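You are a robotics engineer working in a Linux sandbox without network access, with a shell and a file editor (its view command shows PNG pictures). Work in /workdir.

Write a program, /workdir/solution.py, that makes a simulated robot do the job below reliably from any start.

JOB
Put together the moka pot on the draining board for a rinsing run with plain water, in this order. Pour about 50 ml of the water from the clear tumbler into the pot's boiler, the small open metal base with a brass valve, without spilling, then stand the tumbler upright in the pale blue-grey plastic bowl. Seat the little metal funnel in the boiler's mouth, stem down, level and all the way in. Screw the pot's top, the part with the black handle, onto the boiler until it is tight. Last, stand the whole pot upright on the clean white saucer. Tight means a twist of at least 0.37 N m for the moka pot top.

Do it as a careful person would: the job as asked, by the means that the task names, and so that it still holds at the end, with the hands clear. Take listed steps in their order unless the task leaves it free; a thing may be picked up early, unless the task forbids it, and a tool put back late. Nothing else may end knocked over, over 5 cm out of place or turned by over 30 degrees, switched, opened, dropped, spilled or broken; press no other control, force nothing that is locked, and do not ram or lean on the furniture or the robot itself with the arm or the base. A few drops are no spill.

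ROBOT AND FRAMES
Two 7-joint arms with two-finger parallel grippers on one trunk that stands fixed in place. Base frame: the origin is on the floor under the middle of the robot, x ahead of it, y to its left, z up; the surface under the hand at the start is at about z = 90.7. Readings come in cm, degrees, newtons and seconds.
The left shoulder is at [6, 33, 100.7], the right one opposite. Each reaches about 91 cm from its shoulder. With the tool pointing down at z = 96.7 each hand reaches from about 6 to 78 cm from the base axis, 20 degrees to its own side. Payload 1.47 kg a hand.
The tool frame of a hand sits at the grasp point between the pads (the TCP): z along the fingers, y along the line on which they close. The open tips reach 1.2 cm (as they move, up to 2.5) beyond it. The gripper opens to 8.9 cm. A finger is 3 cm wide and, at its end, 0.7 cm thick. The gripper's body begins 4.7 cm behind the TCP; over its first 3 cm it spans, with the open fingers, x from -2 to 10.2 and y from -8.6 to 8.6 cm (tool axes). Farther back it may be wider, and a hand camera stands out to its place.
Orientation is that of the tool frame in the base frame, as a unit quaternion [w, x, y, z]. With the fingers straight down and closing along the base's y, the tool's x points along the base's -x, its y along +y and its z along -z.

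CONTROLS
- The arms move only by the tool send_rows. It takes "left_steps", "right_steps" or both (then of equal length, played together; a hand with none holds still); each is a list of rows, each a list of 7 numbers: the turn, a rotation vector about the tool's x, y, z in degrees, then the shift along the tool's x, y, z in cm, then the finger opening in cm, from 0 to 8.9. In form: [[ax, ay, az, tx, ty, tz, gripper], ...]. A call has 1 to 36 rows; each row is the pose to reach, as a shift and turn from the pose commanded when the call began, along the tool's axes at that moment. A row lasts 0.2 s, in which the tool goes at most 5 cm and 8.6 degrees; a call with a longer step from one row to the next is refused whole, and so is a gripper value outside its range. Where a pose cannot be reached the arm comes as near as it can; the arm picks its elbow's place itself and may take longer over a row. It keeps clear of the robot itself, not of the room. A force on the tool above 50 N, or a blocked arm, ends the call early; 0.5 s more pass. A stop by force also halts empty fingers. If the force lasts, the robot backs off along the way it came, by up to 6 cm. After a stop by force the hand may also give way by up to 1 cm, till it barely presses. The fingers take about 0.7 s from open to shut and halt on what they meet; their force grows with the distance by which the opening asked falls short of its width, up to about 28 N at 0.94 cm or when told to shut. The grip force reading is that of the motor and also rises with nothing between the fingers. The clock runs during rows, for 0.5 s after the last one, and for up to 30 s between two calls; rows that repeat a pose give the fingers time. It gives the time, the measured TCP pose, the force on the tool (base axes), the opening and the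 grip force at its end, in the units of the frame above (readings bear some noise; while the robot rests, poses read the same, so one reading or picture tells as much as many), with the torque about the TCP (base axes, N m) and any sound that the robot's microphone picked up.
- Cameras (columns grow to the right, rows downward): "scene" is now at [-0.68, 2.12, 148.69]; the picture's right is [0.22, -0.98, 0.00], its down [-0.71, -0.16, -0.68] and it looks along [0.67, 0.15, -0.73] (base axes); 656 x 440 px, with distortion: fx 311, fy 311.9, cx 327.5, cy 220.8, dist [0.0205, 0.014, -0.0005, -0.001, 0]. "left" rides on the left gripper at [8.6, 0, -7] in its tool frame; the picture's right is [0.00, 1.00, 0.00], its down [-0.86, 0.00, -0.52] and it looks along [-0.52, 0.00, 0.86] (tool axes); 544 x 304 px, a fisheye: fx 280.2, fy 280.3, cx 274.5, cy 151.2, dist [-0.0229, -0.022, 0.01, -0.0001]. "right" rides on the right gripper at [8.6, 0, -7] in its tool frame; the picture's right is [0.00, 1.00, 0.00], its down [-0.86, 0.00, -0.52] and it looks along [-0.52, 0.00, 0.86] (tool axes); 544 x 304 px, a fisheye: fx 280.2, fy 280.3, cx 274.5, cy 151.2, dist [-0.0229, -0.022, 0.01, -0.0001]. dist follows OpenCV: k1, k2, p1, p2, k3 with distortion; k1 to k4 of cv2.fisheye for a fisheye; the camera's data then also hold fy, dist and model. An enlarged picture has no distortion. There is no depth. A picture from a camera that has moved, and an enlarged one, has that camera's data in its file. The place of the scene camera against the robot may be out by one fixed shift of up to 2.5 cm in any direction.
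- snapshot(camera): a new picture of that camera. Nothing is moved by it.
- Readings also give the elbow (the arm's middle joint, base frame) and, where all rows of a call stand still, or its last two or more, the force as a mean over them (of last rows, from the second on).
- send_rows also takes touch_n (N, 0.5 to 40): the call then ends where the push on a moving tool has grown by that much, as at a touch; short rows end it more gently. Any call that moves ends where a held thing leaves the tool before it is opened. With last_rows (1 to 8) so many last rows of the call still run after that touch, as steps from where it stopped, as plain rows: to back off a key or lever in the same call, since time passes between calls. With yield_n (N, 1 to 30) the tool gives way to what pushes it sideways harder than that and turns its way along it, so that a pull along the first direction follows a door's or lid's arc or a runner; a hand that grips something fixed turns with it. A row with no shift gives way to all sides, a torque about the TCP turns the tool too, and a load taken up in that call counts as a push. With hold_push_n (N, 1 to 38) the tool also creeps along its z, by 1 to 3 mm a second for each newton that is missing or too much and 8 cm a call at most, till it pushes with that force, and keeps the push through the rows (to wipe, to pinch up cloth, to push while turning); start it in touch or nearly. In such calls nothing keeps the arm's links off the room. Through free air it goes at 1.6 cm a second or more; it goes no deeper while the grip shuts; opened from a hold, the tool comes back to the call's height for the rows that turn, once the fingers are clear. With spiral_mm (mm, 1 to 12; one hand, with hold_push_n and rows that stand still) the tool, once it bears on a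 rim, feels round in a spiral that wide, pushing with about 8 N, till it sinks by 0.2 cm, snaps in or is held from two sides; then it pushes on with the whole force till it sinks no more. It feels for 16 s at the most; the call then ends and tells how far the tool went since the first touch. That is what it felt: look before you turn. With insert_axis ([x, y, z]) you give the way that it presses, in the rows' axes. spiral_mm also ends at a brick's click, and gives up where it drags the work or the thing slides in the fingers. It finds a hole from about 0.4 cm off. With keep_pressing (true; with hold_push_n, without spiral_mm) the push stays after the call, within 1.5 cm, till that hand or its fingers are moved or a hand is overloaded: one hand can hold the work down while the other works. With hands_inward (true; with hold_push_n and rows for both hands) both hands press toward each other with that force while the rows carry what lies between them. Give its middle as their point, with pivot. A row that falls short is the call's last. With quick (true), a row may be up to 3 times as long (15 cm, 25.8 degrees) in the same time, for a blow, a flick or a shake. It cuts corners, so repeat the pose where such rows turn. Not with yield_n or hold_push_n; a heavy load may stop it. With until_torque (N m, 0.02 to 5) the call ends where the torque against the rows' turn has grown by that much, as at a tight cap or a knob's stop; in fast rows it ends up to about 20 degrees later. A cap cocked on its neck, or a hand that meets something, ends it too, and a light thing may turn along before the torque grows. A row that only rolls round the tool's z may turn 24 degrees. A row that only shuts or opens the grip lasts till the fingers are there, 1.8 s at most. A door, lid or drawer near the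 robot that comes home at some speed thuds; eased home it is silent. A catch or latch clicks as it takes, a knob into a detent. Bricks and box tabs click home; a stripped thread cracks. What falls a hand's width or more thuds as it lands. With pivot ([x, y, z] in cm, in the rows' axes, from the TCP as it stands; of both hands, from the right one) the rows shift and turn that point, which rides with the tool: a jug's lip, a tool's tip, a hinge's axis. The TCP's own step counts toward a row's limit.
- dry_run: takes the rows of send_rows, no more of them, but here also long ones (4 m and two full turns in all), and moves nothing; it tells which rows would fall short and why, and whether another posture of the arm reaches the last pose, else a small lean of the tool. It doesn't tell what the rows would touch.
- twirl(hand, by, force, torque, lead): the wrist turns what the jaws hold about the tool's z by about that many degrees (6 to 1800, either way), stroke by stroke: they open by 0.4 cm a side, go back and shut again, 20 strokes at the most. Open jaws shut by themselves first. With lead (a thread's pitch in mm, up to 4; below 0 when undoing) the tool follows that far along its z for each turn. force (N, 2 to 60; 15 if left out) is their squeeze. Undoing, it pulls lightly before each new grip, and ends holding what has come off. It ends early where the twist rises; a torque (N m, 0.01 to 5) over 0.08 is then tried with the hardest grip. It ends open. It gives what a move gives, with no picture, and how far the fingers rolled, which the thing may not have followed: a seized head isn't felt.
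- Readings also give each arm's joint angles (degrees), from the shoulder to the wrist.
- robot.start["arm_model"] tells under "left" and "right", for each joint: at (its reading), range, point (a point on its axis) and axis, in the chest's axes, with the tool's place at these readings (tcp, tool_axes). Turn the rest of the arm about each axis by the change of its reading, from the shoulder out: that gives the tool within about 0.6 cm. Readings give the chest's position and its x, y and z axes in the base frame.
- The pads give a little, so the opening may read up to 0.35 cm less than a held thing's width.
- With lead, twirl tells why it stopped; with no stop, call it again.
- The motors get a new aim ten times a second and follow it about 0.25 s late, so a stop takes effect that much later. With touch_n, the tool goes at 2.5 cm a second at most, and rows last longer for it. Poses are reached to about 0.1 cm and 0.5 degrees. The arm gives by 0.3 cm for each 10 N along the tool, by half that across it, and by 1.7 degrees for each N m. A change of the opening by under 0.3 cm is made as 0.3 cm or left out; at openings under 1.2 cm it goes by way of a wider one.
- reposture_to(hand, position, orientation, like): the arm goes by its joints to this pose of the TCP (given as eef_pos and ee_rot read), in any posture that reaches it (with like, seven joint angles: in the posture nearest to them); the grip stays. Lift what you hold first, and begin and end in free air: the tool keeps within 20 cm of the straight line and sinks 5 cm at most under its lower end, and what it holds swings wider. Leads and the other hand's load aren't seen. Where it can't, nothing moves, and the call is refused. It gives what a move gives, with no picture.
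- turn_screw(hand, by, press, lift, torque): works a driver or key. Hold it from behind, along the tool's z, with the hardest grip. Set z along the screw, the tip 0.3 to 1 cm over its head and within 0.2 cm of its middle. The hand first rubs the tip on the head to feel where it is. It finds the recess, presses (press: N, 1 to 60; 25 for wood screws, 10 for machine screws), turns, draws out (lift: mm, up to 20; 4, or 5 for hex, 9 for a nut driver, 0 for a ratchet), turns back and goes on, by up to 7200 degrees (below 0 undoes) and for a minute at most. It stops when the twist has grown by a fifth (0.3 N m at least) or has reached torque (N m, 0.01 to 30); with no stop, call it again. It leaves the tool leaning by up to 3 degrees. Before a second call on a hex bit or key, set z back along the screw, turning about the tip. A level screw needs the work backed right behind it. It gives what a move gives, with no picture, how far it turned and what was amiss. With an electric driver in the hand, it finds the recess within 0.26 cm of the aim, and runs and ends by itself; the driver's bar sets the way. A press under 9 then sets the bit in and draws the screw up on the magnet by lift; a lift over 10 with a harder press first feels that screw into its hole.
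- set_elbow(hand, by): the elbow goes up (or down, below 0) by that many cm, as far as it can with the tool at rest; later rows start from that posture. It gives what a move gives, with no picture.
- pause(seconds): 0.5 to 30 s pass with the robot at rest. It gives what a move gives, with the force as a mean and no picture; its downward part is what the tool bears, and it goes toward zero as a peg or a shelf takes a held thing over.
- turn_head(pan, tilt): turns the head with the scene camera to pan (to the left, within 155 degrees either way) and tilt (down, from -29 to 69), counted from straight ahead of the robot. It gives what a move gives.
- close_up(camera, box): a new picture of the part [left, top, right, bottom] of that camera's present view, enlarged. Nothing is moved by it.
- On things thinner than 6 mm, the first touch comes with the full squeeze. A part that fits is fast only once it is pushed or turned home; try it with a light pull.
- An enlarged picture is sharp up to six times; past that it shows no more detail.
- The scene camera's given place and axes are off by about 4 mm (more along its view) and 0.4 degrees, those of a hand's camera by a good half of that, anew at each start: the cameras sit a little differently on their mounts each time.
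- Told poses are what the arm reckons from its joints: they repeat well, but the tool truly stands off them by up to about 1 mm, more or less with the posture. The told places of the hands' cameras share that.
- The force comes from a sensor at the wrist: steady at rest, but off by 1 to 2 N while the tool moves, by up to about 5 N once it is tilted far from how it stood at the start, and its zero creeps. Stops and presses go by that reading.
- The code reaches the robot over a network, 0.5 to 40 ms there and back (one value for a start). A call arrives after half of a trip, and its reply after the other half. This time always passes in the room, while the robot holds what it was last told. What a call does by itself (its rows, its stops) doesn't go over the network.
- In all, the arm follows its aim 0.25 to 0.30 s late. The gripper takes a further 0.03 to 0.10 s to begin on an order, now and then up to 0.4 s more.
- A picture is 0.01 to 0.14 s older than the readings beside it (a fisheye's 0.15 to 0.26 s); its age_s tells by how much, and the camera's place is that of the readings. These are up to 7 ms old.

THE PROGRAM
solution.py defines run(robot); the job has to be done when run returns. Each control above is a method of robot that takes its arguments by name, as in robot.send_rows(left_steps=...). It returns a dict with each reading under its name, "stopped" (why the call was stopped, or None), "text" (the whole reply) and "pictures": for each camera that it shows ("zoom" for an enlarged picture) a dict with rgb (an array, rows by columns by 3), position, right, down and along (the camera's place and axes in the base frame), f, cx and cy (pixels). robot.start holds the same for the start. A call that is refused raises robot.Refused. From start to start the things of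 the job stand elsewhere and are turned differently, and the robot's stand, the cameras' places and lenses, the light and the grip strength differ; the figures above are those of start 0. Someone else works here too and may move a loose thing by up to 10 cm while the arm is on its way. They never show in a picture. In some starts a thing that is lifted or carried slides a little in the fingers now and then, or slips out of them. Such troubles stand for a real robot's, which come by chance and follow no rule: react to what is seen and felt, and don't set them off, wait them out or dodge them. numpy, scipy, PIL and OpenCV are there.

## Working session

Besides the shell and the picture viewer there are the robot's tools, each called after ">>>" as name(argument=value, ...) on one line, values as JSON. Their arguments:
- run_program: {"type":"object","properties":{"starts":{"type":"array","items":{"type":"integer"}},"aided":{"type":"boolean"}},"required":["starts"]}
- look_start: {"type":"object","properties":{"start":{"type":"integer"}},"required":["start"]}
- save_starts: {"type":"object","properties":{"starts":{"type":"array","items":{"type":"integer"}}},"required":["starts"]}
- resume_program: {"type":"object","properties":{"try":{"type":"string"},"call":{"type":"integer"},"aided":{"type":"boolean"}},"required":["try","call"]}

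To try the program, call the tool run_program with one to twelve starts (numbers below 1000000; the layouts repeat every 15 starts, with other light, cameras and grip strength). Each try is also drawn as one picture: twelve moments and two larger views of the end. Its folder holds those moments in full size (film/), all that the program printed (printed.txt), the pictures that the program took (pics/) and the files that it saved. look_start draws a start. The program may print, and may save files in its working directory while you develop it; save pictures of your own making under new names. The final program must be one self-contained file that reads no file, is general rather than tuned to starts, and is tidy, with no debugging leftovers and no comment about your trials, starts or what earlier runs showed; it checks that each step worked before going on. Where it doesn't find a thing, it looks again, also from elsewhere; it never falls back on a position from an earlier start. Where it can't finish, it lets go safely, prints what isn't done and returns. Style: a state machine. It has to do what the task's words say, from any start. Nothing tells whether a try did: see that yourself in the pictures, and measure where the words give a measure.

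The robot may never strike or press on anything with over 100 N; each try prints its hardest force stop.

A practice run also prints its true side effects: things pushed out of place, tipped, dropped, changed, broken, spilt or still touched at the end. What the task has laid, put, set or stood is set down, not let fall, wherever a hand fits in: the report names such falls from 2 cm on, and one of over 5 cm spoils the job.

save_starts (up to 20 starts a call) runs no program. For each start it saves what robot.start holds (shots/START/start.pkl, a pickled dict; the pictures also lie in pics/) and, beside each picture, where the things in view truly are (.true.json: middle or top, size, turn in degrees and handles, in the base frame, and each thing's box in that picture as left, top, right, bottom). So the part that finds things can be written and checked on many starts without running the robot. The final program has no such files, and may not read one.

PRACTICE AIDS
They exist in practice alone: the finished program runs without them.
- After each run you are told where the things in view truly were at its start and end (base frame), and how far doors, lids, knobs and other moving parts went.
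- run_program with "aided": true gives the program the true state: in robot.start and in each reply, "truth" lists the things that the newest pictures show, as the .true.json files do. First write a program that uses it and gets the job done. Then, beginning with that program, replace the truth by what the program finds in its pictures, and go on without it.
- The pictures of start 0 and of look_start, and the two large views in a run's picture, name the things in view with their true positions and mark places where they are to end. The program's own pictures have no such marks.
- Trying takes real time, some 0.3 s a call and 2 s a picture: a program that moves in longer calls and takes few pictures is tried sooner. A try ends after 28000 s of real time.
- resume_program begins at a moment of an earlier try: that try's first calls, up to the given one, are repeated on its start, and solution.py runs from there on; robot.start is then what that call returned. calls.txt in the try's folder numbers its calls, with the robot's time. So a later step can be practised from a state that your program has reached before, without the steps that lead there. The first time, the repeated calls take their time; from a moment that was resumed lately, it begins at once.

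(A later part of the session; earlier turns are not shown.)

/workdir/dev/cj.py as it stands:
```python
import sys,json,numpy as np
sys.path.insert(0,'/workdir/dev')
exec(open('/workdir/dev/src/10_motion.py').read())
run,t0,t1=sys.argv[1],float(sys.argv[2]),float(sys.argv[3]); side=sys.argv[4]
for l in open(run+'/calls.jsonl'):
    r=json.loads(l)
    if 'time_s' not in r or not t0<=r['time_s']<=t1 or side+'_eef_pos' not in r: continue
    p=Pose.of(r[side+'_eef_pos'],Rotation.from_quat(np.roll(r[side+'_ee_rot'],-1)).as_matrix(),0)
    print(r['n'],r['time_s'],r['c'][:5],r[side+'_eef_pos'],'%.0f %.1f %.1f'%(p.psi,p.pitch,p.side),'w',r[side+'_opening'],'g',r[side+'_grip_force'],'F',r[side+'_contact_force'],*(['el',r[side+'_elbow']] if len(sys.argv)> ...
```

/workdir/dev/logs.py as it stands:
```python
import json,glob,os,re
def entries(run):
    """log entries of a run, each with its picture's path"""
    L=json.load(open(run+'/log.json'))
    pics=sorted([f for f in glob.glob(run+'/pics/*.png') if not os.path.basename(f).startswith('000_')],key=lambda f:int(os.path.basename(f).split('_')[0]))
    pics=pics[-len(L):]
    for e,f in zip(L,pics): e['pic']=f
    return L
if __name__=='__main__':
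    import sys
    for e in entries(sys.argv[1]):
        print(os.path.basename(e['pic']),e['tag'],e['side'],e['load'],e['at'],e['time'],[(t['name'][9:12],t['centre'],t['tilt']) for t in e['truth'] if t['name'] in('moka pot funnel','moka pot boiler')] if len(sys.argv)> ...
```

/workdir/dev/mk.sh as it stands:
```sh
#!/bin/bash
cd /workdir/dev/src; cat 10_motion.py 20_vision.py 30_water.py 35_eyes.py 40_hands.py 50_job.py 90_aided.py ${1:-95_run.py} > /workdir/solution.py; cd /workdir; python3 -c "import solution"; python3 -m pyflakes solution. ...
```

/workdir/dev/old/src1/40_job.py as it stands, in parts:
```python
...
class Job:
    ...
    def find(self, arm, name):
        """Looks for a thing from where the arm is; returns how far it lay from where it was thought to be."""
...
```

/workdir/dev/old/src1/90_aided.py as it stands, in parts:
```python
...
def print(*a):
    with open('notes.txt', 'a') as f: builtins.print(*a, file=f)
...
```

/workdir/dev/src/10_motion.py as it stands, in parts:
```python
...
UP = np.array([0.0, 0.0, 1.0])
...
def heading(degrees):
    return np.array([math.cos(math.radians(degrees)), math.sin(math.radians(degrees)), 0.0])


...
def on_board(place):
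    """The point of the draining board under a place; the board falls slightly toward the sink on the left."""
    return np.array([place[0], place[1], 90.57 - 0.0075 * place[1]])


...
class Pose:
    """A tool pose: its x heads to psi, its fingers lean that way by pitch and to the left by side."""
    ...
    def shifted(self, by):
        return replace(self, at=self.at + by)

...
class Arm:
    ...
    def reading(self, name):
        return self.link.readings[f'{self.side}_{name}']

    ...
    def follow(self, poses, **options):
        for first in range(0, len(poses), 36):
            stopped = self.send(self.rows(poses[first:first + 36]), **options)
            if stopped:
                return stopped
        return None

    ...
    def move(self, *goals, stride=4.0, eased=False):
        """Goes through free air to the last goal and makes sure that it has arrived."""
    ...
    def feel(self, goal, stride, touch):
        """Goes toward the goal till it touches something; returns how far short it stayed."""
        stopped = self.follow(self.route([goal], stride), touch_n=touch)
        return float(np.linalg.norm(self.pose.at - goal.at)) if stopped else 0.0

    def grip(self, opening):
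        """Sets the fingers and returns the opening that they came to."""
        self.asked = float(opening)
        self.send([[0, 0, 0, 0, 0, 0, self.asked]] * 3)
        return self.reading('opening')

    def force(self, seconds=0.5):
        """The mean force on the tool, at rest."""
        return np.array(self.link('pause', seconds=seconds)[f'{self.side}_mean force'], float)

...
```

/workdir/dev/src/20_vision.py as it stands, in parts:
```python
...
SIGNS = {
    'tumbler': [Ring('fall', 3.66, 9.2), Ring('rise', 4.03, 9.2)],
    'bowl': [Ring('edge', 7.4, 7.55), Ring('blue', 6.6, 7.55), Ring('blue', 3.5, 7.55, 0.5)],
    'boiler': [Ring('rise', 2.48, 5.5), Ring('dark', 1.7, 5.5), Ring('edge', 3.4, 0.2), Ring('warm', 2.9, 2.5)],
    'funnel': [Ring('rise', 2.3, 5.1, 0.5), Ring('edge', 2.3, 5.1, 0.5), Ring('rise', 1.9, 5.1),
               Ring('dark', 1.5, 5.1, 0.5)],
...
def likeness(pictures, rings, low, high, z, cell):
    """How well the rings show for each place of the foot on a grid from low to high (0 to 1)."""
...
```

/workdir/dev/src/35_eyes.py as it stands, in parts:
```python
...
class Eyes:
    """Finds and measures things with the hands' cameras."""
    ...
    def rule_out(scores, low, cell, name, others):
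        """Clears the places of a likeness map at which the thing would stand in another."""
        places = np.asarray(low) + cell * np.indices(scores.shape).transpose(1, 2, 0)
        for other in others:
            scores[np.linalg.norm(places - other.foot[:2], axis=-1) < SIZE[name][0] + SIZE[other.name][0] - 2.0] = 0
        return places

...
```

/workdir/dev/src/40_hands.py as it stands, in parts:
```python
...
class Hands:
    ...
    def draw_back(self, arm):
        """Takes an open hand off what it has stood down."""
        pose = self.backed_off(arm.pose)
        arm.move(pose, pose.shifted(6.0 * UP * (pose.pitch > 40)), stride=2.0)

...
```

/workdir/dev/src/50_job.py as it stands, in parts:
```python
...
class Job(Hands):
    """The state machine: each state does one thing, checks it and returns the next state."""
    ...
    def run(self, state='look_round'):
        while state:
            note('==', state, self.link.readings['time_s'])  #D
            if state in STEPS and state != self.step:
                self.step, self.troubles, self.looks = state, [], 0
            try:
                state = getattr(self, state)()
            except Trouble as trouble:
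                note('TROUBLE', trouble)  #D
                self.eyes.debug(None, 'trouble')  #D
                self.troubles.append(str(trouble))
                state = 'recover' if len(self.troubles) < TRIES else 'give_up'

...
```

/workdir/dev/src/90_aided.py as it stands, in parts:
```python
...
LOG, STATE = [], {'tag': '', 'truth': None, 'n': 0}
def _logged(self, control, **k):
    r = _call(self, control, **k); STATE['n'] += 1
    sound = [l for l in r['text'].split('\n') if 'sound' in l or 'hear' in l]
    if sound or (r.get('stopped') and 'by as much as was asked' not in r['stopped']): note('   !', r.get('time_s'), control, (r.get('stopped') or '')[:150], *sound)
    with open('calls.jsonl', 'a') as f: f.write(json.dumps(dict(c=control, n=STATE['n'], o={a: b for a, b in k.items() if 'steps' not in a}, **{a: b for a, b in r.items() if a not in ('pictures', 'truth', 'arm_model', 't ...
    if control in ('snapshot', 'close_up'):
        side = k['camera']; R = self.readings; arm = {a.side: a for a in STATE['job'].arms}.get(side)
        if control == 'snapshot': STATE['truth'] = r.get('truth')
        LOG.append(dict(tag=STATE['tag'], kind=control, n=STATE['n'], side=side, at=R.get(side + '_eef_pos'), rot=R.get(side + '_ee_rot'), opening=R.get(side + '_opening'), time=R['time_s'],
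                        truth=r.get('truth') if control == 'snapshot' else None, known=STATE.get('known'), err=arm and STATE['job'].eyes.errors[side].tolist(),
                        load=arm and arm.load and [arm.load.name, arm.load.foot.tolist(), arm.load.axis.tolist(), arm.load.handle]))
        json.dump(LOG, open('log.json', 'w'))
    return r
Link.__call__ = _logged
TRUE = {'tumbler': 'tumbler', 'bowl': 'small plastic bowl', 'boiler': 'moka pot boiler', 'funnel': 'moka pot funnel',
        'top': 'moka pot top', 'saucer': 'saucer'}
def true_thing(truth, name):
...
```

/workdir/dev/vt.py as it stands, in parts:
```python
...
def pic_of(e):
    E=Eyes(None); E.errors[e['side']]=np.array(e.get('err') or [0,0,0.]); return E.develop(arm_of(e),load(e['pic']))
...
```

```bash
cd /workdir/dev; cat >> src/90_aided.py <<'E'
import pickle, base64
STATES = {}
def _keep(job, state):
    d = {k: v for k, v in vars(job).items() if k not in ('link', 'left', 'right', 'arms', 'eyes')}
    plain = lambda x: (type(x).__name__, vars(x)) if isinstance(x, (Thing, Load)) else x
    d['things'] = {k: plain(v) for k, v in d['things'].items()}
    STATES[STATE['n']] = pickle.dumps((state, d, job.eyes.errors, [(a.asked, plain(a.load), plain(a.as_taken)) for a in job.arms]))
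    pickle.dump(STATES, open('states.pkl', 'wb'))
def resumed(robot, blob=None):
    robot.start.update(robot.pause(seconds=.5))
    robot.start.setdefault('arm_model', {'left': {'point': [[6, 33, 0]]}, 'right': {'point': [[6, -33, 0]]}})
    job = STATE['job'] = Job(robot)
    if blob is None: return job, None
    state, d, job.eyes.errors, arms = pickle.loads(base64.b64decode(blob))
    made = lambda x: x and globals()[x[0]](**x[1])
    d['things'] = {k: made(v) for k, v in d['things'].items()}
    vars(job).update(d)
    for a, (asked, load, taken) in zip(job.arms, arms): a.asked, a.load, a.as_taken = asked, made(load), made(taken)
    return job, state
E
sed -i "s/            note('==', state, self.link.readings\['time_s'\])  #D/            note('==', state, self.link.readings['time_s'], 'call', STATE['n']); _keep(self, state)  #D/" src/50_job.py
cat > rs.sh <<'E'
#!/bin/bash
# rs.sh run call [runfile]: builds a solution that resumes at the state kept at that call
cd /workdir/dev; python3 - <<P
import pickle,base64
S=pickle.load(open('/workdir/runs/$1/states.pkl','rb'))
body=open('src/$3').read() if '$3' else 'def run(robot):\n    job, state = resumed(robot, BLOB)\n    job.run(state)\n'
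open('src/xr.py','w').write('\nBLOB=%r\n'%base64.b64encode(S[$2])+body)
P
bash mk.sh xr.py
E
python3 - <<'E'
import sys; sys.path.insert(0,'/workdir/dev')
from logs import entries
for e in entries('/workdir/runs/026_start65'):
    if e['n']==202: print(e['load'],e['at'],e['err'])
E
cat > src/x2.py <<'E'


def run(robot):
    job, _ = resumed(robot); arm = job.right
    arm.asked = 0.0
    pose = arm.pose
    seat = pose.shifted(-3.0 * UP)
    def state():
        T = {t['name']: t for t in job.link('snapshot', camera='right')['truth']}
        return [(k[9:12], T[k]['centre'], T[k]['tilt']) for k in ('moka pot funnel', 'moka pot boiler') if k in T]
    rnd = np.random.default_rng(1)
    for trial, push in enumerate([1.0, 1.5, 2.0] * 4):
        off = rnd.uniform(0.08, 0.25) * heading(rnd.uniform(0, 360)) * (trial > 0)
        aim = seat.shifted(off)
        arm.move(aim.shifted(2.4 * UP), stride=1.0)
        arm.force()
        t0 = job.link.readings['time_s']
        arm.feel(aim.shifted(0.9 * UP), 0.06, 1.2)
        h = ['%.2f' % (arm.pose.at[2] - seat.at[2])]
        for radii in (np.linspace(0.03, 0.18, 36), np.linspace(0.18, 0.3, 36)):
            if arm.pose.at[2] - seat.at[2] < 1.4: break
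            here = replace(aim, at=np.array([*aim.at[:2], arm.pose.at[2]]))
            arm.follow([here.shifted(r * heading(40 * k)) for k, r in enumerate(radii)], hold_push_n=push)
            h.append('%.2f' % (arm.pose.at[2] - seat.at[2]))
        print(trial, push, np.round(off[:2], 2), h, np.round(arm.pose.at - seat.at, 2)[:2], '%.1f' % (job.link.readings['time_s'] - t0), state(), arm.reading('opening'))
        if arm.pose.at[2] - seat.at[2] < 1.4:
            seat = replace(seat, at=np.array([*arm.pose.at[:2], seat.at[2]]))
        arm.move(arm.pose.shifted(3.0 * UP), stride=1.0)
E
bash mk.sh x2.py
```

```text
['funnel', [-0.04206590919968792, -0.02340202168904898, 6.459155029194251], [0.0004317702982013568, 0.0027945133189143374, -0.9999960021268687], None] [42.45, 10.66, 100.55] [-0.26451554745575123, -0.21724299026966312, 0.07226912203267465]
```

>>> resume_program(try="026_start65", call=202, aided=true)

```text
start 65: the program ran to its end; ended at 440 s after 93 calls; force stops 0; side effects: moka funnel is still touched; picture: runs/028_start65/film.png
truly, at the start (base frame, cm): tumbler middle [56.9, 40.2, 94.9], turned -109.0 degrees; moka pot boiler middle [42.5, 10.5, 93.3], turned -14.0 degrees; moka pot funnel middle [43.1, 0.9, 93.1], turned 27.0 degrees; moka boiler top [42.5, 10.6, 90.9], turned -14.0 degrees; saucer middle [57.8, -20.0, 91.7], turned -139.0 degrees; moka pot lid middle [58.2, -1.9, 98.3], turned to -0.0 degrees (shut 0.0, open 110.0); moka pot top middle [58.2, -3.2, 94.1], turned -90.0 degrees
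truly, at the end (base frame, cm): tumbler middle [68.8, 21.4, 95.5], turned -78.0 degrees; moka pot boiler middle [43.1, 9.6, 93.3], turned 13.0 degrees; moka pot funnel middle [43.1, 9.9, 97.4], turned 19.0 degrees; moka boiler top [43.1, 9.7, 90.9], turned 13.0 degrees; saucer middle [57.8, -20.0, 91.7], turned -139.0 degrees; moka pot lid middle [58.2, -1.9, 98.3], turned to -0.0 degrees (shut 0.0, open 110.0); moka pot top middle [58.2, -3.2, 94.1], turned -90.0 degrees; small plastic bowl middle [68.7, 21.4, 94.2], turned 12.0 degrees; dishwasher start key middle [30.4, 13.7, 73.5], slid to -0.0 (shut 0.0, open 0.2); dishwasher power key middle [30.4, 25.8, 72.9], slid to -0.0 (shut 0.0, open 0.2); thirteenth curtain ring middle [28.2, 38.8, 83.7], slid to -0.0 (shut 0.0, open 55.2); eleventh curtain ring middle [28.2, 48.5, 83.7], slid to -0.0 (shut 0.0, open 47.1); twelfth curtain ring middle [28.2, 43.9, 83.7], slid to 0.0 (shut 0.0, open 50.9); tenth curtain ring middle [28.2, 56.7, 83.8], slid to -0.0 (shut 0.0, open 39.7); dishwasher programme dial middle [29.7, -13.7, 72.9], turned to 0.0 degrees (shut 0.0, open 180.0); ninth curtain ring middle [28.2, 62.4, 83.8], slid to 0.0 (shut 0.0, open 34.8)
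truly, parts that move: moka pot lid turns from 0 (shut) to 110 (open) degrees: -0 at the start, -0 to -0 on the way, -0 at the end; eleventh curtain ring slides from 0 (shut) to 471 (open) mm: -0 at the start, -0 to -0 on the way, -0 at the end; twelfth curtain ring slides from 0 (shut) to 509 (open) mm: 0 at the start, 0 to 0 on the way, 0 at the end; tenth curtain ring slides from 0 (shut) to 397 (open) mm: -0 at the start, -0 to -0 on the way, -0 at the end; thirteenth curtain ring slides from 0 (shut) to 552 (open) mm: -0 at the start, -0 to -0 on the way, -0 at the end; ninth curtain ring slides from 0 (shut) to 348 (open) mm: 0 at the start, 0 to 0 on the way, 0 at the end; eighth curtain ring slides from 0 (shut) to 295 (open) mm: -0 at the start, -0 to -0 on the way, -0 at the end; seventh curtain ring slides from 0 (shut) to 252 (open) mm: -0 at the start, -0 to -0 on the way, -0 at the end
0 1.0 [ 0. -0.] ['0.93'] [-0.03 -0.01] 5.6 [('fun', [42.5, 10.6, 94.5], 0), ('boi', [42.5, 10.5, 93.3], 0)] 4.76
1 1.5 [ 0.1  -0.03] ['1.85', '0.88'] [ 0.2  -0.15] 10.8 [('fun', [42.7, 10.4, 94.5], 0), ('boi', [42.7, 10.3, 93.3], 0)] 4.76
2 2.0 [-0.12  0.06] ['1.90', '0.88'] [ 0.07 -0.1 ] 10.7 [('fun', [42.8, 10.3, 94.5], 0), ('boi', [42.7, 10.2, 93.3], 0)] 4.76
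3 1.0 [-0.19  0.12] ['1.86', '0.87'] [-0.05  0.01] 10.6 [('fun', [42.7, 10.3, 94.5], 0), ('boi', [42.6, 10.2, 93.3], 0)] 4.76
4 1.5 [0.17 0.03] ['1.84', '0.86'] [ 0.21 -0.1 ] 10.7 [('fun', [42.9, 10.2, 94.5], 0), ('boi', [42.9, 10.2, 93.3], 0)] 4.76
5 2.0 [-0.2  -0.05] ['1.97', '0.90'] [-0.21 -0.14] 10.1 [('fun', [42.7, 10.1, 94.5], 1), ('boi', [42.7, 10.0, 93.3], 0)] 4.76
6 1.0 [ 0.03 -0.13] ['1.82', '0.88'] [ 0.11 -0.24] 10.8 [('fun', [42.8, 9.8, 94.5], 2), ('boi', [42.8, 9.8, 93.3], 0)] 4.76
7 1.5 [-0.13  0.04] ['1.93', '0.89'] [-0.02 -0.07] 10.5 [('fun', [42.7, 9.6, 94.5], 3), ('boi', [42.8, 9.6, 93.3], 0)] 4.76
8 2.0 [-0.08  0.06] ['1.91', '0.86'] [-0.08 -0.07] 10.4 [('fun', [42.7, 9.7, 94.5], 1), ('boi', [42.7, 9.6, 93.3], 0)] 4.76
9 1.0 [-0.01  0.11] ['1.84', '0.88'] [0.05 0.08] 10.8 [('fun', [42.8, 9.7, 94.5], 1), ('boi', [42.7, 9.7, 93.3], 0)] 4.76
10 1.5 [-0.04  0.2 ] ['1.92', '0.83'] [0.01 0.12] 10.3 [('fun', [42.8, 9.9, 94.4], 1), ('boi', [42.8, 9.8, 93.3], 0)] 4.76
11 2.0 [ 0.16 -0.02] ['1.84', '0.85'] [ 0.25 -0.11] 10.8 [('fun', [43.0, 9.8, 94.5], 1), ('boi', [43.0, 9.7, 93.3], 0)] 4.76
```

```bash
cd /workdir/dev; grep -n " 32[3-9]\.\| 33[0-7]\." ../runs/026_start62/calls.txt | cut -d: -f2 | tr '\n' ';'; python3 cj.py ../runs/026_start62 316 338 right | cut -c1-120 | grep -v "snaps\|pause" | tail -12
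cat > src/x2.py <<'E'


def run(robot):
    job, _ = resumed(robot); arm = job.right
    def state():
        T = {t['name']: t for t in job.link('snapshot', camera='right')['truth']}
        return [(k[9:12], T[k]['centre'], T[k]['tilt']) for k in ('moka pot funnel', 'moka pot boiler') if k in T]
    print(state())
    arm.grip(3.4)
    foot = on_board([42.0, 5.4]); psi = arm.pose.psi
    flange = Pose(foot + 8.15 * UP, psi)
    arm.move(flange.shifted(3.5 * UP), stride=2.0)
    print(arm.feel(flange.shifted(-0.6 * UP), 0.1, 4.0) - 0.6, state())
    for push in (3.0, 6.0):
        here = arm.pose
        arm.follow([here.shifted(r * heading(40 * k)) for k, r in enumerate(np.linspace(0.05, 0.25, 36))], hold_push_n=push)
        print(push, arm.pose.at - flange.at, state())
    job.draw_back(arm)
    print(state())
E
bash mk.sh x2.py
```

```text
256 323.9 s send_rows;257 325.3 s send_rows;258 326.3 s pause;259 326.3 s snapshot;260 326.4 s close_up;261 328.1 s send_rows;262 329.2 s send_rows;263 329.9 s send_rows;264 335.7 s send_rows;265 337.3 s send_rows;266 337.3 s snapshot;267 337.3 s snapshot;268 337.3 s snapshot;269 337.3 s snapshot;252 318.4 send_ [42.22, 5.24, 99.24] 62 0.2 -0.4 w 4.46 g 27.5 F [-0.1, 0.1, 0.0] {'touch_n': 1.2} stopped in row 7 (rig
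253 320.0 send_ [42.26, 5.25, 98.95] 62 0.1 -0.5 w 4.46 g 28.1 F [-0.1, -0.7, 1.2] {'hold_push_n': 2.0} 
254 321.1 send_ [42.25, 5.25, 98.95] 62 0.1 -0.5 w 4.46 g 28.1 F [0.1, -0.3, 0.6] {'touch_n': 2.0} stopped in row 3 (rig
255 322.4 send_ [42.25, 5.25, 98.95] 62 0.1 -0.5 w 6.95 g 0.0 F [0.2, -0.5, 0.2]  
256 323.9 send_ [42.2, 5.26, 105.98] 62 0.2 -0.5 w 6.95 g 0.0 F [0.2, -0.1, 0.1]  
257 325.3 send_ [39.89, 2.84, 105.77] 47 -0.2 0.1 w 6.95 g 0.1 F [0.3, 0.0, 0.2]  
261 328.1 send_ [39.88, 2.85, 105.76] 47 -0.2 0.1 w 3.35 g 0.1 F [0.2, 0.0, 0.1]  
262 329.2 send_ [41.92, 5.39, 102.15] 46 -0.2 0.3 w 3.35 g 0.1 F [0.2, -0.2, 0.4]  
263 329.9 send_ [41.93, 5.36, 102.22] 46 0.3 0.0 w 3.35 g 0.0 F [0.4, -0.1, 0.1]  
264 335.7 send_ [41.98, 5.4, 99.94] 47 -0.0 -0.4 w 3.35 g 0.0 F [-0.1, -0.2, 0.9] {'touch_n': 4.0} stopped in row 26 (ri
265 337.3 send_ [41.96, 5.38, 106.93] 47 -0.0 -0.4 w 3.35 g 0.1 F [0.4, -0.1, 0.0]  
```

>>> resume_program(try="026_start62", call=256, aided=true)

```text
start 62: the program ran to its end; ended at 351 s after 13 calls; force stops 0; side effects: none; picture: runs/029_start62/film.png
truly, at the start (base frame, cm): tumbler middle [47.8, 34.3, 94.9], turned -32.0 degrees; moka pot boiler middle [54.0, 17.6, 93.2], turned 14.0 degrees; moka pot funnel middle [39.3, 20.2, 93.0], turned 127.0 degrees; moka boiler top [54.0, 17.7, 90.9], turned 14.0 degrees; saucer middle [49.0, -21.3, 91.7], turned 85.0 degrees; moka pot lid middle [56.0, 1.2, 98.2], turned to -0.0 degrees (shut 0.0, open 110.0); moka pot top middle [56.0, -0.1, 94.0], turned -90.0 degrees; ninth curtain ring middle [23.2, 57.4, 83.8], slid to 0.0 (shut 0.0, open 34.8); eighth curtain ring middle [23.2, 63.4, 83.9], slid to -0.0 (shut 0.0, open 29.5); tenth curtain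 ring middle [23.2, 51.7, 83.8], slid to -0.0 (shut 0.0, open 39.7); seventh curtain ring middle [23.2, 68.6, 83.9], slid to -0.0 (shut 0.0, open 25.2); eleventh curtain ring middle [23.2, 43.5, 83.7], slid to -0.0 (shut 0.0, open 47.1); sixth curtain ring middle [23.2, 74.7, 83.9], slid to 0.0 (shut 0.0, open 19.9)
truly, at the end (base frame, cm): tumbler middle [69.5, 32.8, 95.4], turned -4.0 degrees; moka pot boiler middle [42.6, 5.2, 93.3], turned 39.0 degrees; moka pot funnel middle [42.6, 5.2, 93.7], turned 120.0 degrees; moka boiler top [42.6, 5.3, 90.9], turned 39.0 degrees; saucer middle [49.0, -21.3, 91.7], turned 85.0 degrees; moka pot lid middle [56.0, 1.2, 98.2], turned to -0.0 degrees (shut 0.0, open 110.0); moka pot top middle [56.0, -0.1, 94.0], turned -90.0 degrees; dishwasher start key middle [25.4, 8.7, 73.5], slid to -0.0 (shut 0.0, open 0.2); tenth curtain ring middle [23.2, 51.7, 83.8], slid to -0.0 (shut 0.0, open 39.7); mesh basket middle [75.0, -12.8, 98.3], turned -90.0 degrees; eleventh curtain ring middle [23.2, 43.5, 83.7], slid to -0.0 (shut 0.0, open 47.1); ninth curtain ring middle [23.2, 57.4, 83.8], slid to 0.0 (shut 0.0, open 34.8); dishwasher power key middle [25.4, 20.8, 72.9], slid to -0.0 (shut 0.0, open 0.2); twelfth curtain ring middle [23.2, 38.9, 83.7], slid to 0.0 (shut 0.0, open 50.9); small plastic bowl middle [69.6, 32.8, 94.1], turned 19.0 degrees; thirteenth curtain ring middle [23.2, 33.8, 83.7], slid to -0.0 (shut 0.0, open 55.2)
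truly, parts that move: moka pot lid turns from 0 (shut) to 110 (open) degrees: -0 at the start, -0 to -0 on the way, -0 at the end; ninth curtain ring slides from 0 (shut) to 348 (open) mm: 0 at the start, 0 to 0 on the way, 0 at the end; eighth curtain ring slides from 0 (shut) to 295 (open) mm: -0 at the start, -0 to -0 on the way, -0 at the end; tenth curtain ring slides from 0 (shut) to 397 (open) mm: -0 at the start, -0 to -0 on the way, -0 at the end; seventh curtain ring slides from 0 (shut) to 252 (open) mm: -0 at the start, -0 to -0 on the way, -0 at the end; eleventh curtain ring slides from 0 (shut) to 471 (open) mm: -0 at the start, -0 to -0 on the way, -0 at the end; sixth curtain ring slides from 0 (shut) to 199 (open) mm: 0 at the start, 0 to 0 on the way, 0 at the end; twelfth curtain ring slides from 0 (shut) to 509 (open) mm: 0 at the start, 0 to 0 on the way, 0 at the end
[('fun', [42.6, 5.2, 94.6], 13), ('boi', [42.3, 5.3, 93.3], 0)]
1.29190122628005 [('fun', [42.6, 5.2, 94.6], 13), ('boi', [42.3, 5.3, 93.3], 0)]
3.0 [ 0.17   -0.13   -0.0595] [('fun', [42.4, 5.3, 93.7], 0), ('boi', [42.5, 5.2, 93.3], 0)]
6.0 [ 0.32   -0.23   -0.0695] [('fun', [42.6, 5.2, 93.7], 1), ('boi', [42.6, 5.2, 93.3], 0)]
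[('fun', [42.6, 5.2, 93.7], 0), ('boi', [42.6, 5.2, 93.3], 0)]
```

```bash
cd /workdir; for r in runs/0[12]*; do f=$r/notes.txt; [ -f $f ] || f=$r/printed.txt; l=$(grep -a -A2 "left the tool" $f | grep -a -v "^--" | cut -c1-90 | tr '\n' '|' | sed 's/send_rows stopped//g; s/: the held thing left the tool[^|]*//g'); [ -n "$l" ] && echo "${r:5} $l" | cut -c1-230; done; ls runs | cut -c1-3 | uniq -c | tail -14 | tr '\n' ';'
```

```text
024_start51    ! 257.30  in row 6 (right hand)|TROUBLE the top slipped out of the fingers|== recover 257.30|
024_start58    ! 215.20  in row 14 (left hand)|TROUBLE the tumbler slipped out of the fingers|== recover 215.20|
026_start60    ! 181.20  in row 5 (left hand)|TROUBLE the tumbler slipped out of the fingers|== recover 181.20|
026_start67    ! 171.50  in row 4 (left hand)|TROUBLE the tumbler slipped out of the fingers|== recover 171.50|
026_start68    ! 202.20  in row 5 (left hand)|TROUBLE the tumbler slipped out of the fingers|== recover 202.20|
      1 016;      1 017;      1 018;      1 019;     12 020;     12 021;      1 022;      1 023;     12 024;      2 025;     12 026;      1 027;      1 028;      1 029;
```

```bash
cd /workdir; for r in runs/02[01]*; do echo "${r:5} $(cat $r/notes.txt $r/printed.txt 2>/dev/null | grep -a -i "slipped\|left the\|dropped\|thud" | grep -av "^truly" | cut -c1-110 | head -2 | tr '\n' '|')"; done | grep "|"; for s in 024_start51 026_start60 026_start67 026_start68; do python3 - $s <<'E'
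import json,sys
L=[json.loads(l) for l in open('/workdir/runs/%s/calls.jsonl'%sys.argv[1])]
for i,r in enumerate(L):
    if 'left the tool' in (r.get('stopped') or ''):
        s='left' if 'left hand' in r['stopped'] else 'right'
        p=[x for x in L[:i] if s+'_eef_pos' in x][-1]
        print(sys.argv[1],p['time_s'],p[s+'_eef_pos'],'->',r['time_s'],r[s+'_eef_pos'],r[s+'_opening'])
E
done; grep -A12 "left the tool" runs/026_start67/notes.txt | grep -v survey | cut -c1-100 | tail -6
```

```text
024_start51 255.6 [61.01, -8.49, 98.24] -> 257.3 [60.96, -8.46, 107.04] 0.79
026_start60 179.7 [53.82, 30.7, 99.59] -> 181.2 [53.81, 30.61, 106.45] 1.04
026_start67 170.0 [41.22, 30.09, 99.63] -> 171.5 [41.21, 30.13, 105.6] 0.0
026_start68 200.7 [57.17, 11.4, 99.78] -> 202.2 [57.2, 11.39, 107.38] 3.04
TROUBLE the tumbler slipped out of the fingers
== recover 171.50
== look_round 176.70
== stow_tumbler 195.50
spot bowl 0.77 [0.28 0.28]
fit bowl 0.59 [-0.05 0.05 -0.09]
```

```bash
cd /workdir; grep -h "^survey top" runs/026_*/notes.txt | tr '\n' ';'; echo; python3 - <<'E'
import json
for l in open('/workdir/runs/026_start69/calls.jsonl'):
    r=json.loads(l)
    if r['n']==112: print({k:v for k,v in r.items() if not k.startswith(('right_','chest'))})
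exec(open('/workdir/dev/vt.py').read())
E=[e for e in entries('/workdir/runs/026_start61') if e['tag']=='survey'][:8]
ims=[np.array(Image.open(e['pic']).convert('RGB')) for e in E]
print([(e['kind'],e['side'],i.shape) for e,i in zip(E,ims)])
Image.fromarray(np.hstack([ims[1],ims[5]])).save('/tmp/a.png')
E
ls /tmp/*.py | tr '\n' ' '
```

```text
survey top 0.79 [61.24 2.94];survey top 0.79 [60.96 2.94];survey top 0.57 [71.46 -9.66];survey top 0.63 [55.64 6.30];survey top 0.82 [55.78 0.98];survey top 0.82 [55.78 0.84];survey top 0.84 [55.78 0.84];survey top 0.79 [55.78 0.84];survey top 0.82 [55.78 0.84];survey top 0.81 [55.92 0.42];survey top 0.82 [55.64 -5.60];survey top 0.81 [58.16 -1.96];survey top 0.75 [60.96 -8.26];survey top 0.81 [55.78 1.82];survey top 0.82 [55.78 1.68];survey top 0.76 [56.20 -2.66];survey top 0.78 [55.92 -2.52];survey top 0.77 [66.42 0.00];survey top 0.82 [50.74 -12.18];survey top 0.81 [60.68 4.62];
{'c': 'send_rows', 'n': 112, 'o': {}, 'stopped': None, 'time_s': 147.0, 'left_eef_pos': [48.2, 0.24, 100.52], 'left_ee_rot': [0.005, 0.996, -0.088, 0.025], 'left_contact_force': [0.0, -0.1, -3.7], 'left_torque': [0.01, -0.04, -0.01], 'left_opening': 7.68, 'left_grip_force': 27.5, 'left_joint angles': [31.2, 54.9, 32.1, 30.8, 152.5, -95.4, -143.1], 'left_elbow': [27.28, 16.91, 113.89], 'left hand out of reach, approached as far as the arm can': 'row 15 (row 15: joint 6 at its end (1 is at the shoulder); short by 0.2 cm and 3.0 degrees)', "left joints allow a turn about the tool's z of": [30.0, -320.0], 'head pan, tilt': [1.8, 53.3]}
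[('snapshot', 'left', (304, 544, 3)), ('snapshot', 'left', (304, 544, 3)), ('close_up', 'left', (544, 544, 3)), ('close_up', 'left', (544, 544, 3)), ('snapshot', 'right', (304, 544, 3)), ('snapshot', 'right', (304, 544, 3)), ('close_up', 'right', (544, 544, 3)), ('close_up', 'right', (544, 544, 3))]
/tmp/h1.py /tmp/h2.py /tmp/h3.py /tmp/h4.py /tmp/h5.py /tmp/h6.py /tmp/h7.py /tmp/k.py /tmp/t1.py /tmp/t2.py /tmp/t3.py /tmp/t4.py /tmp/t5.py /tmp/t6.py /tmp/t7.py /tmp/t8.py /tmp/t9.py /tmp/var.py 
```

View /tmp/a.png

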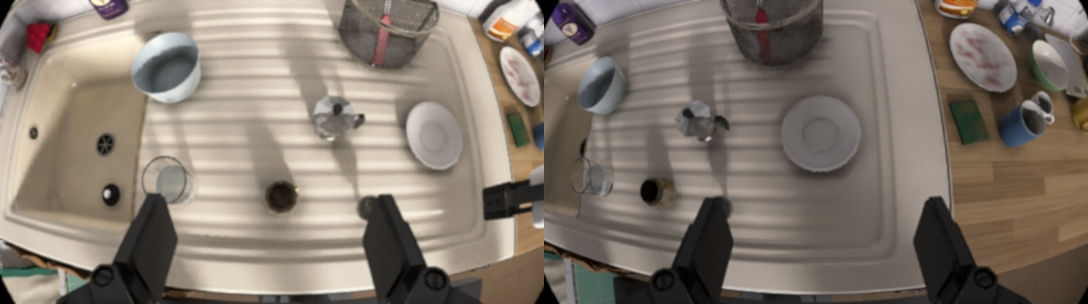

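```bash
cd /workdir; python3 - <<'E'
import json,glob
for r in sorted(glob.glob('runs/02[456]_*')):
    o=[]
    for l in open(r+'/calls.jsonl'):
        c=json.loads(l)
        for k,v in c.items():
            if 'out of reach' in k: o.append('%.0f %s %s'%(c['time_s'],k[0],v[v.find(': ')+2:][:12]+v[v.find('short by'):][8:]))
    if o: print(r[5:],len(o),o[:3])
E
cat > /tmp/s1.py <<'E'
exec(open('/workdir/dev/vt.py').read())
import re,pickle
from multiprocessing import Pool
def one(run):
    E=[e for e in entries(run) if e['tag']=='survey'][:8]
    T=sum([e['truth'] or [] for e in E],[])
    views=[]
    for k in (0,4):
        P=[pic_of(e) for e in E[k:k+4]]
        views.append([P[2],P[3],P[1],P[0]])
    (low,high),cell=Eyes.FIELD,0.14; out={}
    for name in ('top','boiler','funnel','tumbler'):
        t=true_thing(T,name)
        maps=[likeness(v,SIGNS[name],low,high,on_board([0,0])[2],cell) for v in views]
        places=low+cell*np.indices(maps[0].shape).transpose(1,2,0)
        d=np.linalg.norm(places-t.foot[:2],axis=-1)
        others=[true_thing(T,n) for n in Eyes.LEAST if n in TRUE and list(Eyes.LEAST).index(n)<list(Eyes.LEAST).index(name)]
        for k in (5,7,9,11):
            s=np.mean([cv2.dilate(m,cv2.getStructuringElement(cv2.MORPH_ELLIPSE,(k,k)) if k>5 else np.ones((5,5))) for m in maps],axis=0)
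            Eyes.rule_out(s,low,cell,name,[o for o in others if o])
            out[name,k]=(s[d<1.2].max(),s[d>2.5].max())
    return out
runs=sorted(glob.glob('/workdir/runs/02[46]_*'))
R=Pool(2).map(one,runs)
for key in R[0]:
    a=np.array([r[key] for r in R]); print(key,'true',np.sort(a[:,0])[:4],'false',np.sort(a[:,1])[-3:],'margin',np.sort(a[:,0]-a[:,1])[:4])
E
python3 /tmp/s1.py 2>&1 | tail -20
```

```text
026_start69 15 ['147 l joint 6 at i 0.2 cm and 3.0 degrees)', '171 l joint 5, 6 a 0.4 cm and 3.0 degrees)', '196 l joint 6 at i 0.2 cm and 3.0 degrees)']
026_start70 7 ['168 l joint 1 at i 0.4 cm and 0.0 degrees)', '417 l joint 5, 6 a 0.6 cm and 2.0 degrees)', '419 l joint 5, 6 a 1.9 cm and 5.0 degrees)']
('top', 5) true [0.56 0.75 0.76 0.77] false [0.61 0.61 0.62] margin [-0.01  0.15  0.16  0.16]
('top', 7) true [0.7  0.75 0.76 0.77] false [0.61 0.62 0.62] margin [0.12 0.15 0.15 0.16]
('top', 9) true [0.75 0.76 0.77 0.77] false [0.63 0.63 0.64] margin [0.14 0.14 0.15 0.16]
('top', 11) true [0.75 0.76 0.77 0.77] false [0.64 0.65 0.66] margin [0.12 0.14 0.14 0.14]
('boiler', 5) true [0.73 0.79 0.8  0.81] false [0.56 0.56 0.58] margin [0.2  0.25 0.25 0.26]
('boiler', 7) true [0.76 0.79 0.8  0.81] false [0.56 0.56 0.58] margin [0.22 0.25 0.25 0.26]
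('boiler', 9) true [0.79 0.79 0.81 0.81] false [0.56 0.56 0.58] margin [0.24 0.25 0.25 0.26]
('boiler', 11) true [0.79 0.81 0.81 0.81] false [0.56 0.57 0.58] margin [0.25 0.25 0.25 0.26]
('funnel', 5) true [0.79 0.87 0.88 0.9 ] false [0.57 0.57 0.57] margin [0.33 0.34 0.34 0.39]
('funnel', 7) true [0.79 0.87 0.9  0.9 ] false [0.57 0.57 0.57] margin [0.33 0.33 0.34 0.39]
('funnel', 9) true [0.79 0.87 0.9  0.9 ] false [0.57 0.57 0.57] margin [0.32 0.33 0.34 0.39]
('funnel', 11) true [0.79 0.87 0.9  0.9 ] false [0.57 0.57 0.57] margin [0.31 0.33 0.34 0.37]
('tumbler', 5) true [0.5  0.53 0.7  0.7 ] false [0.29 0.29 0.29] margin [0.24 0.27 0.46 0.47]
('tumbler', 7) true [0.5  0.53 0.7  0.7 ] false [0.29 0.29 0.29] margin [0.24 0.27 0.46 0.46]
('tumbler', 9) true [0.5  0.7  0.7  0.79] false [0.29 0.29 0.29] margin [0.22 0.43 0.45 0.51]
('tumbler', 11) true [0.55 0.7  0.7  0.81] false [0.29 0.3  0.36] margin [0.19 0.39 0.45 0.54]
```

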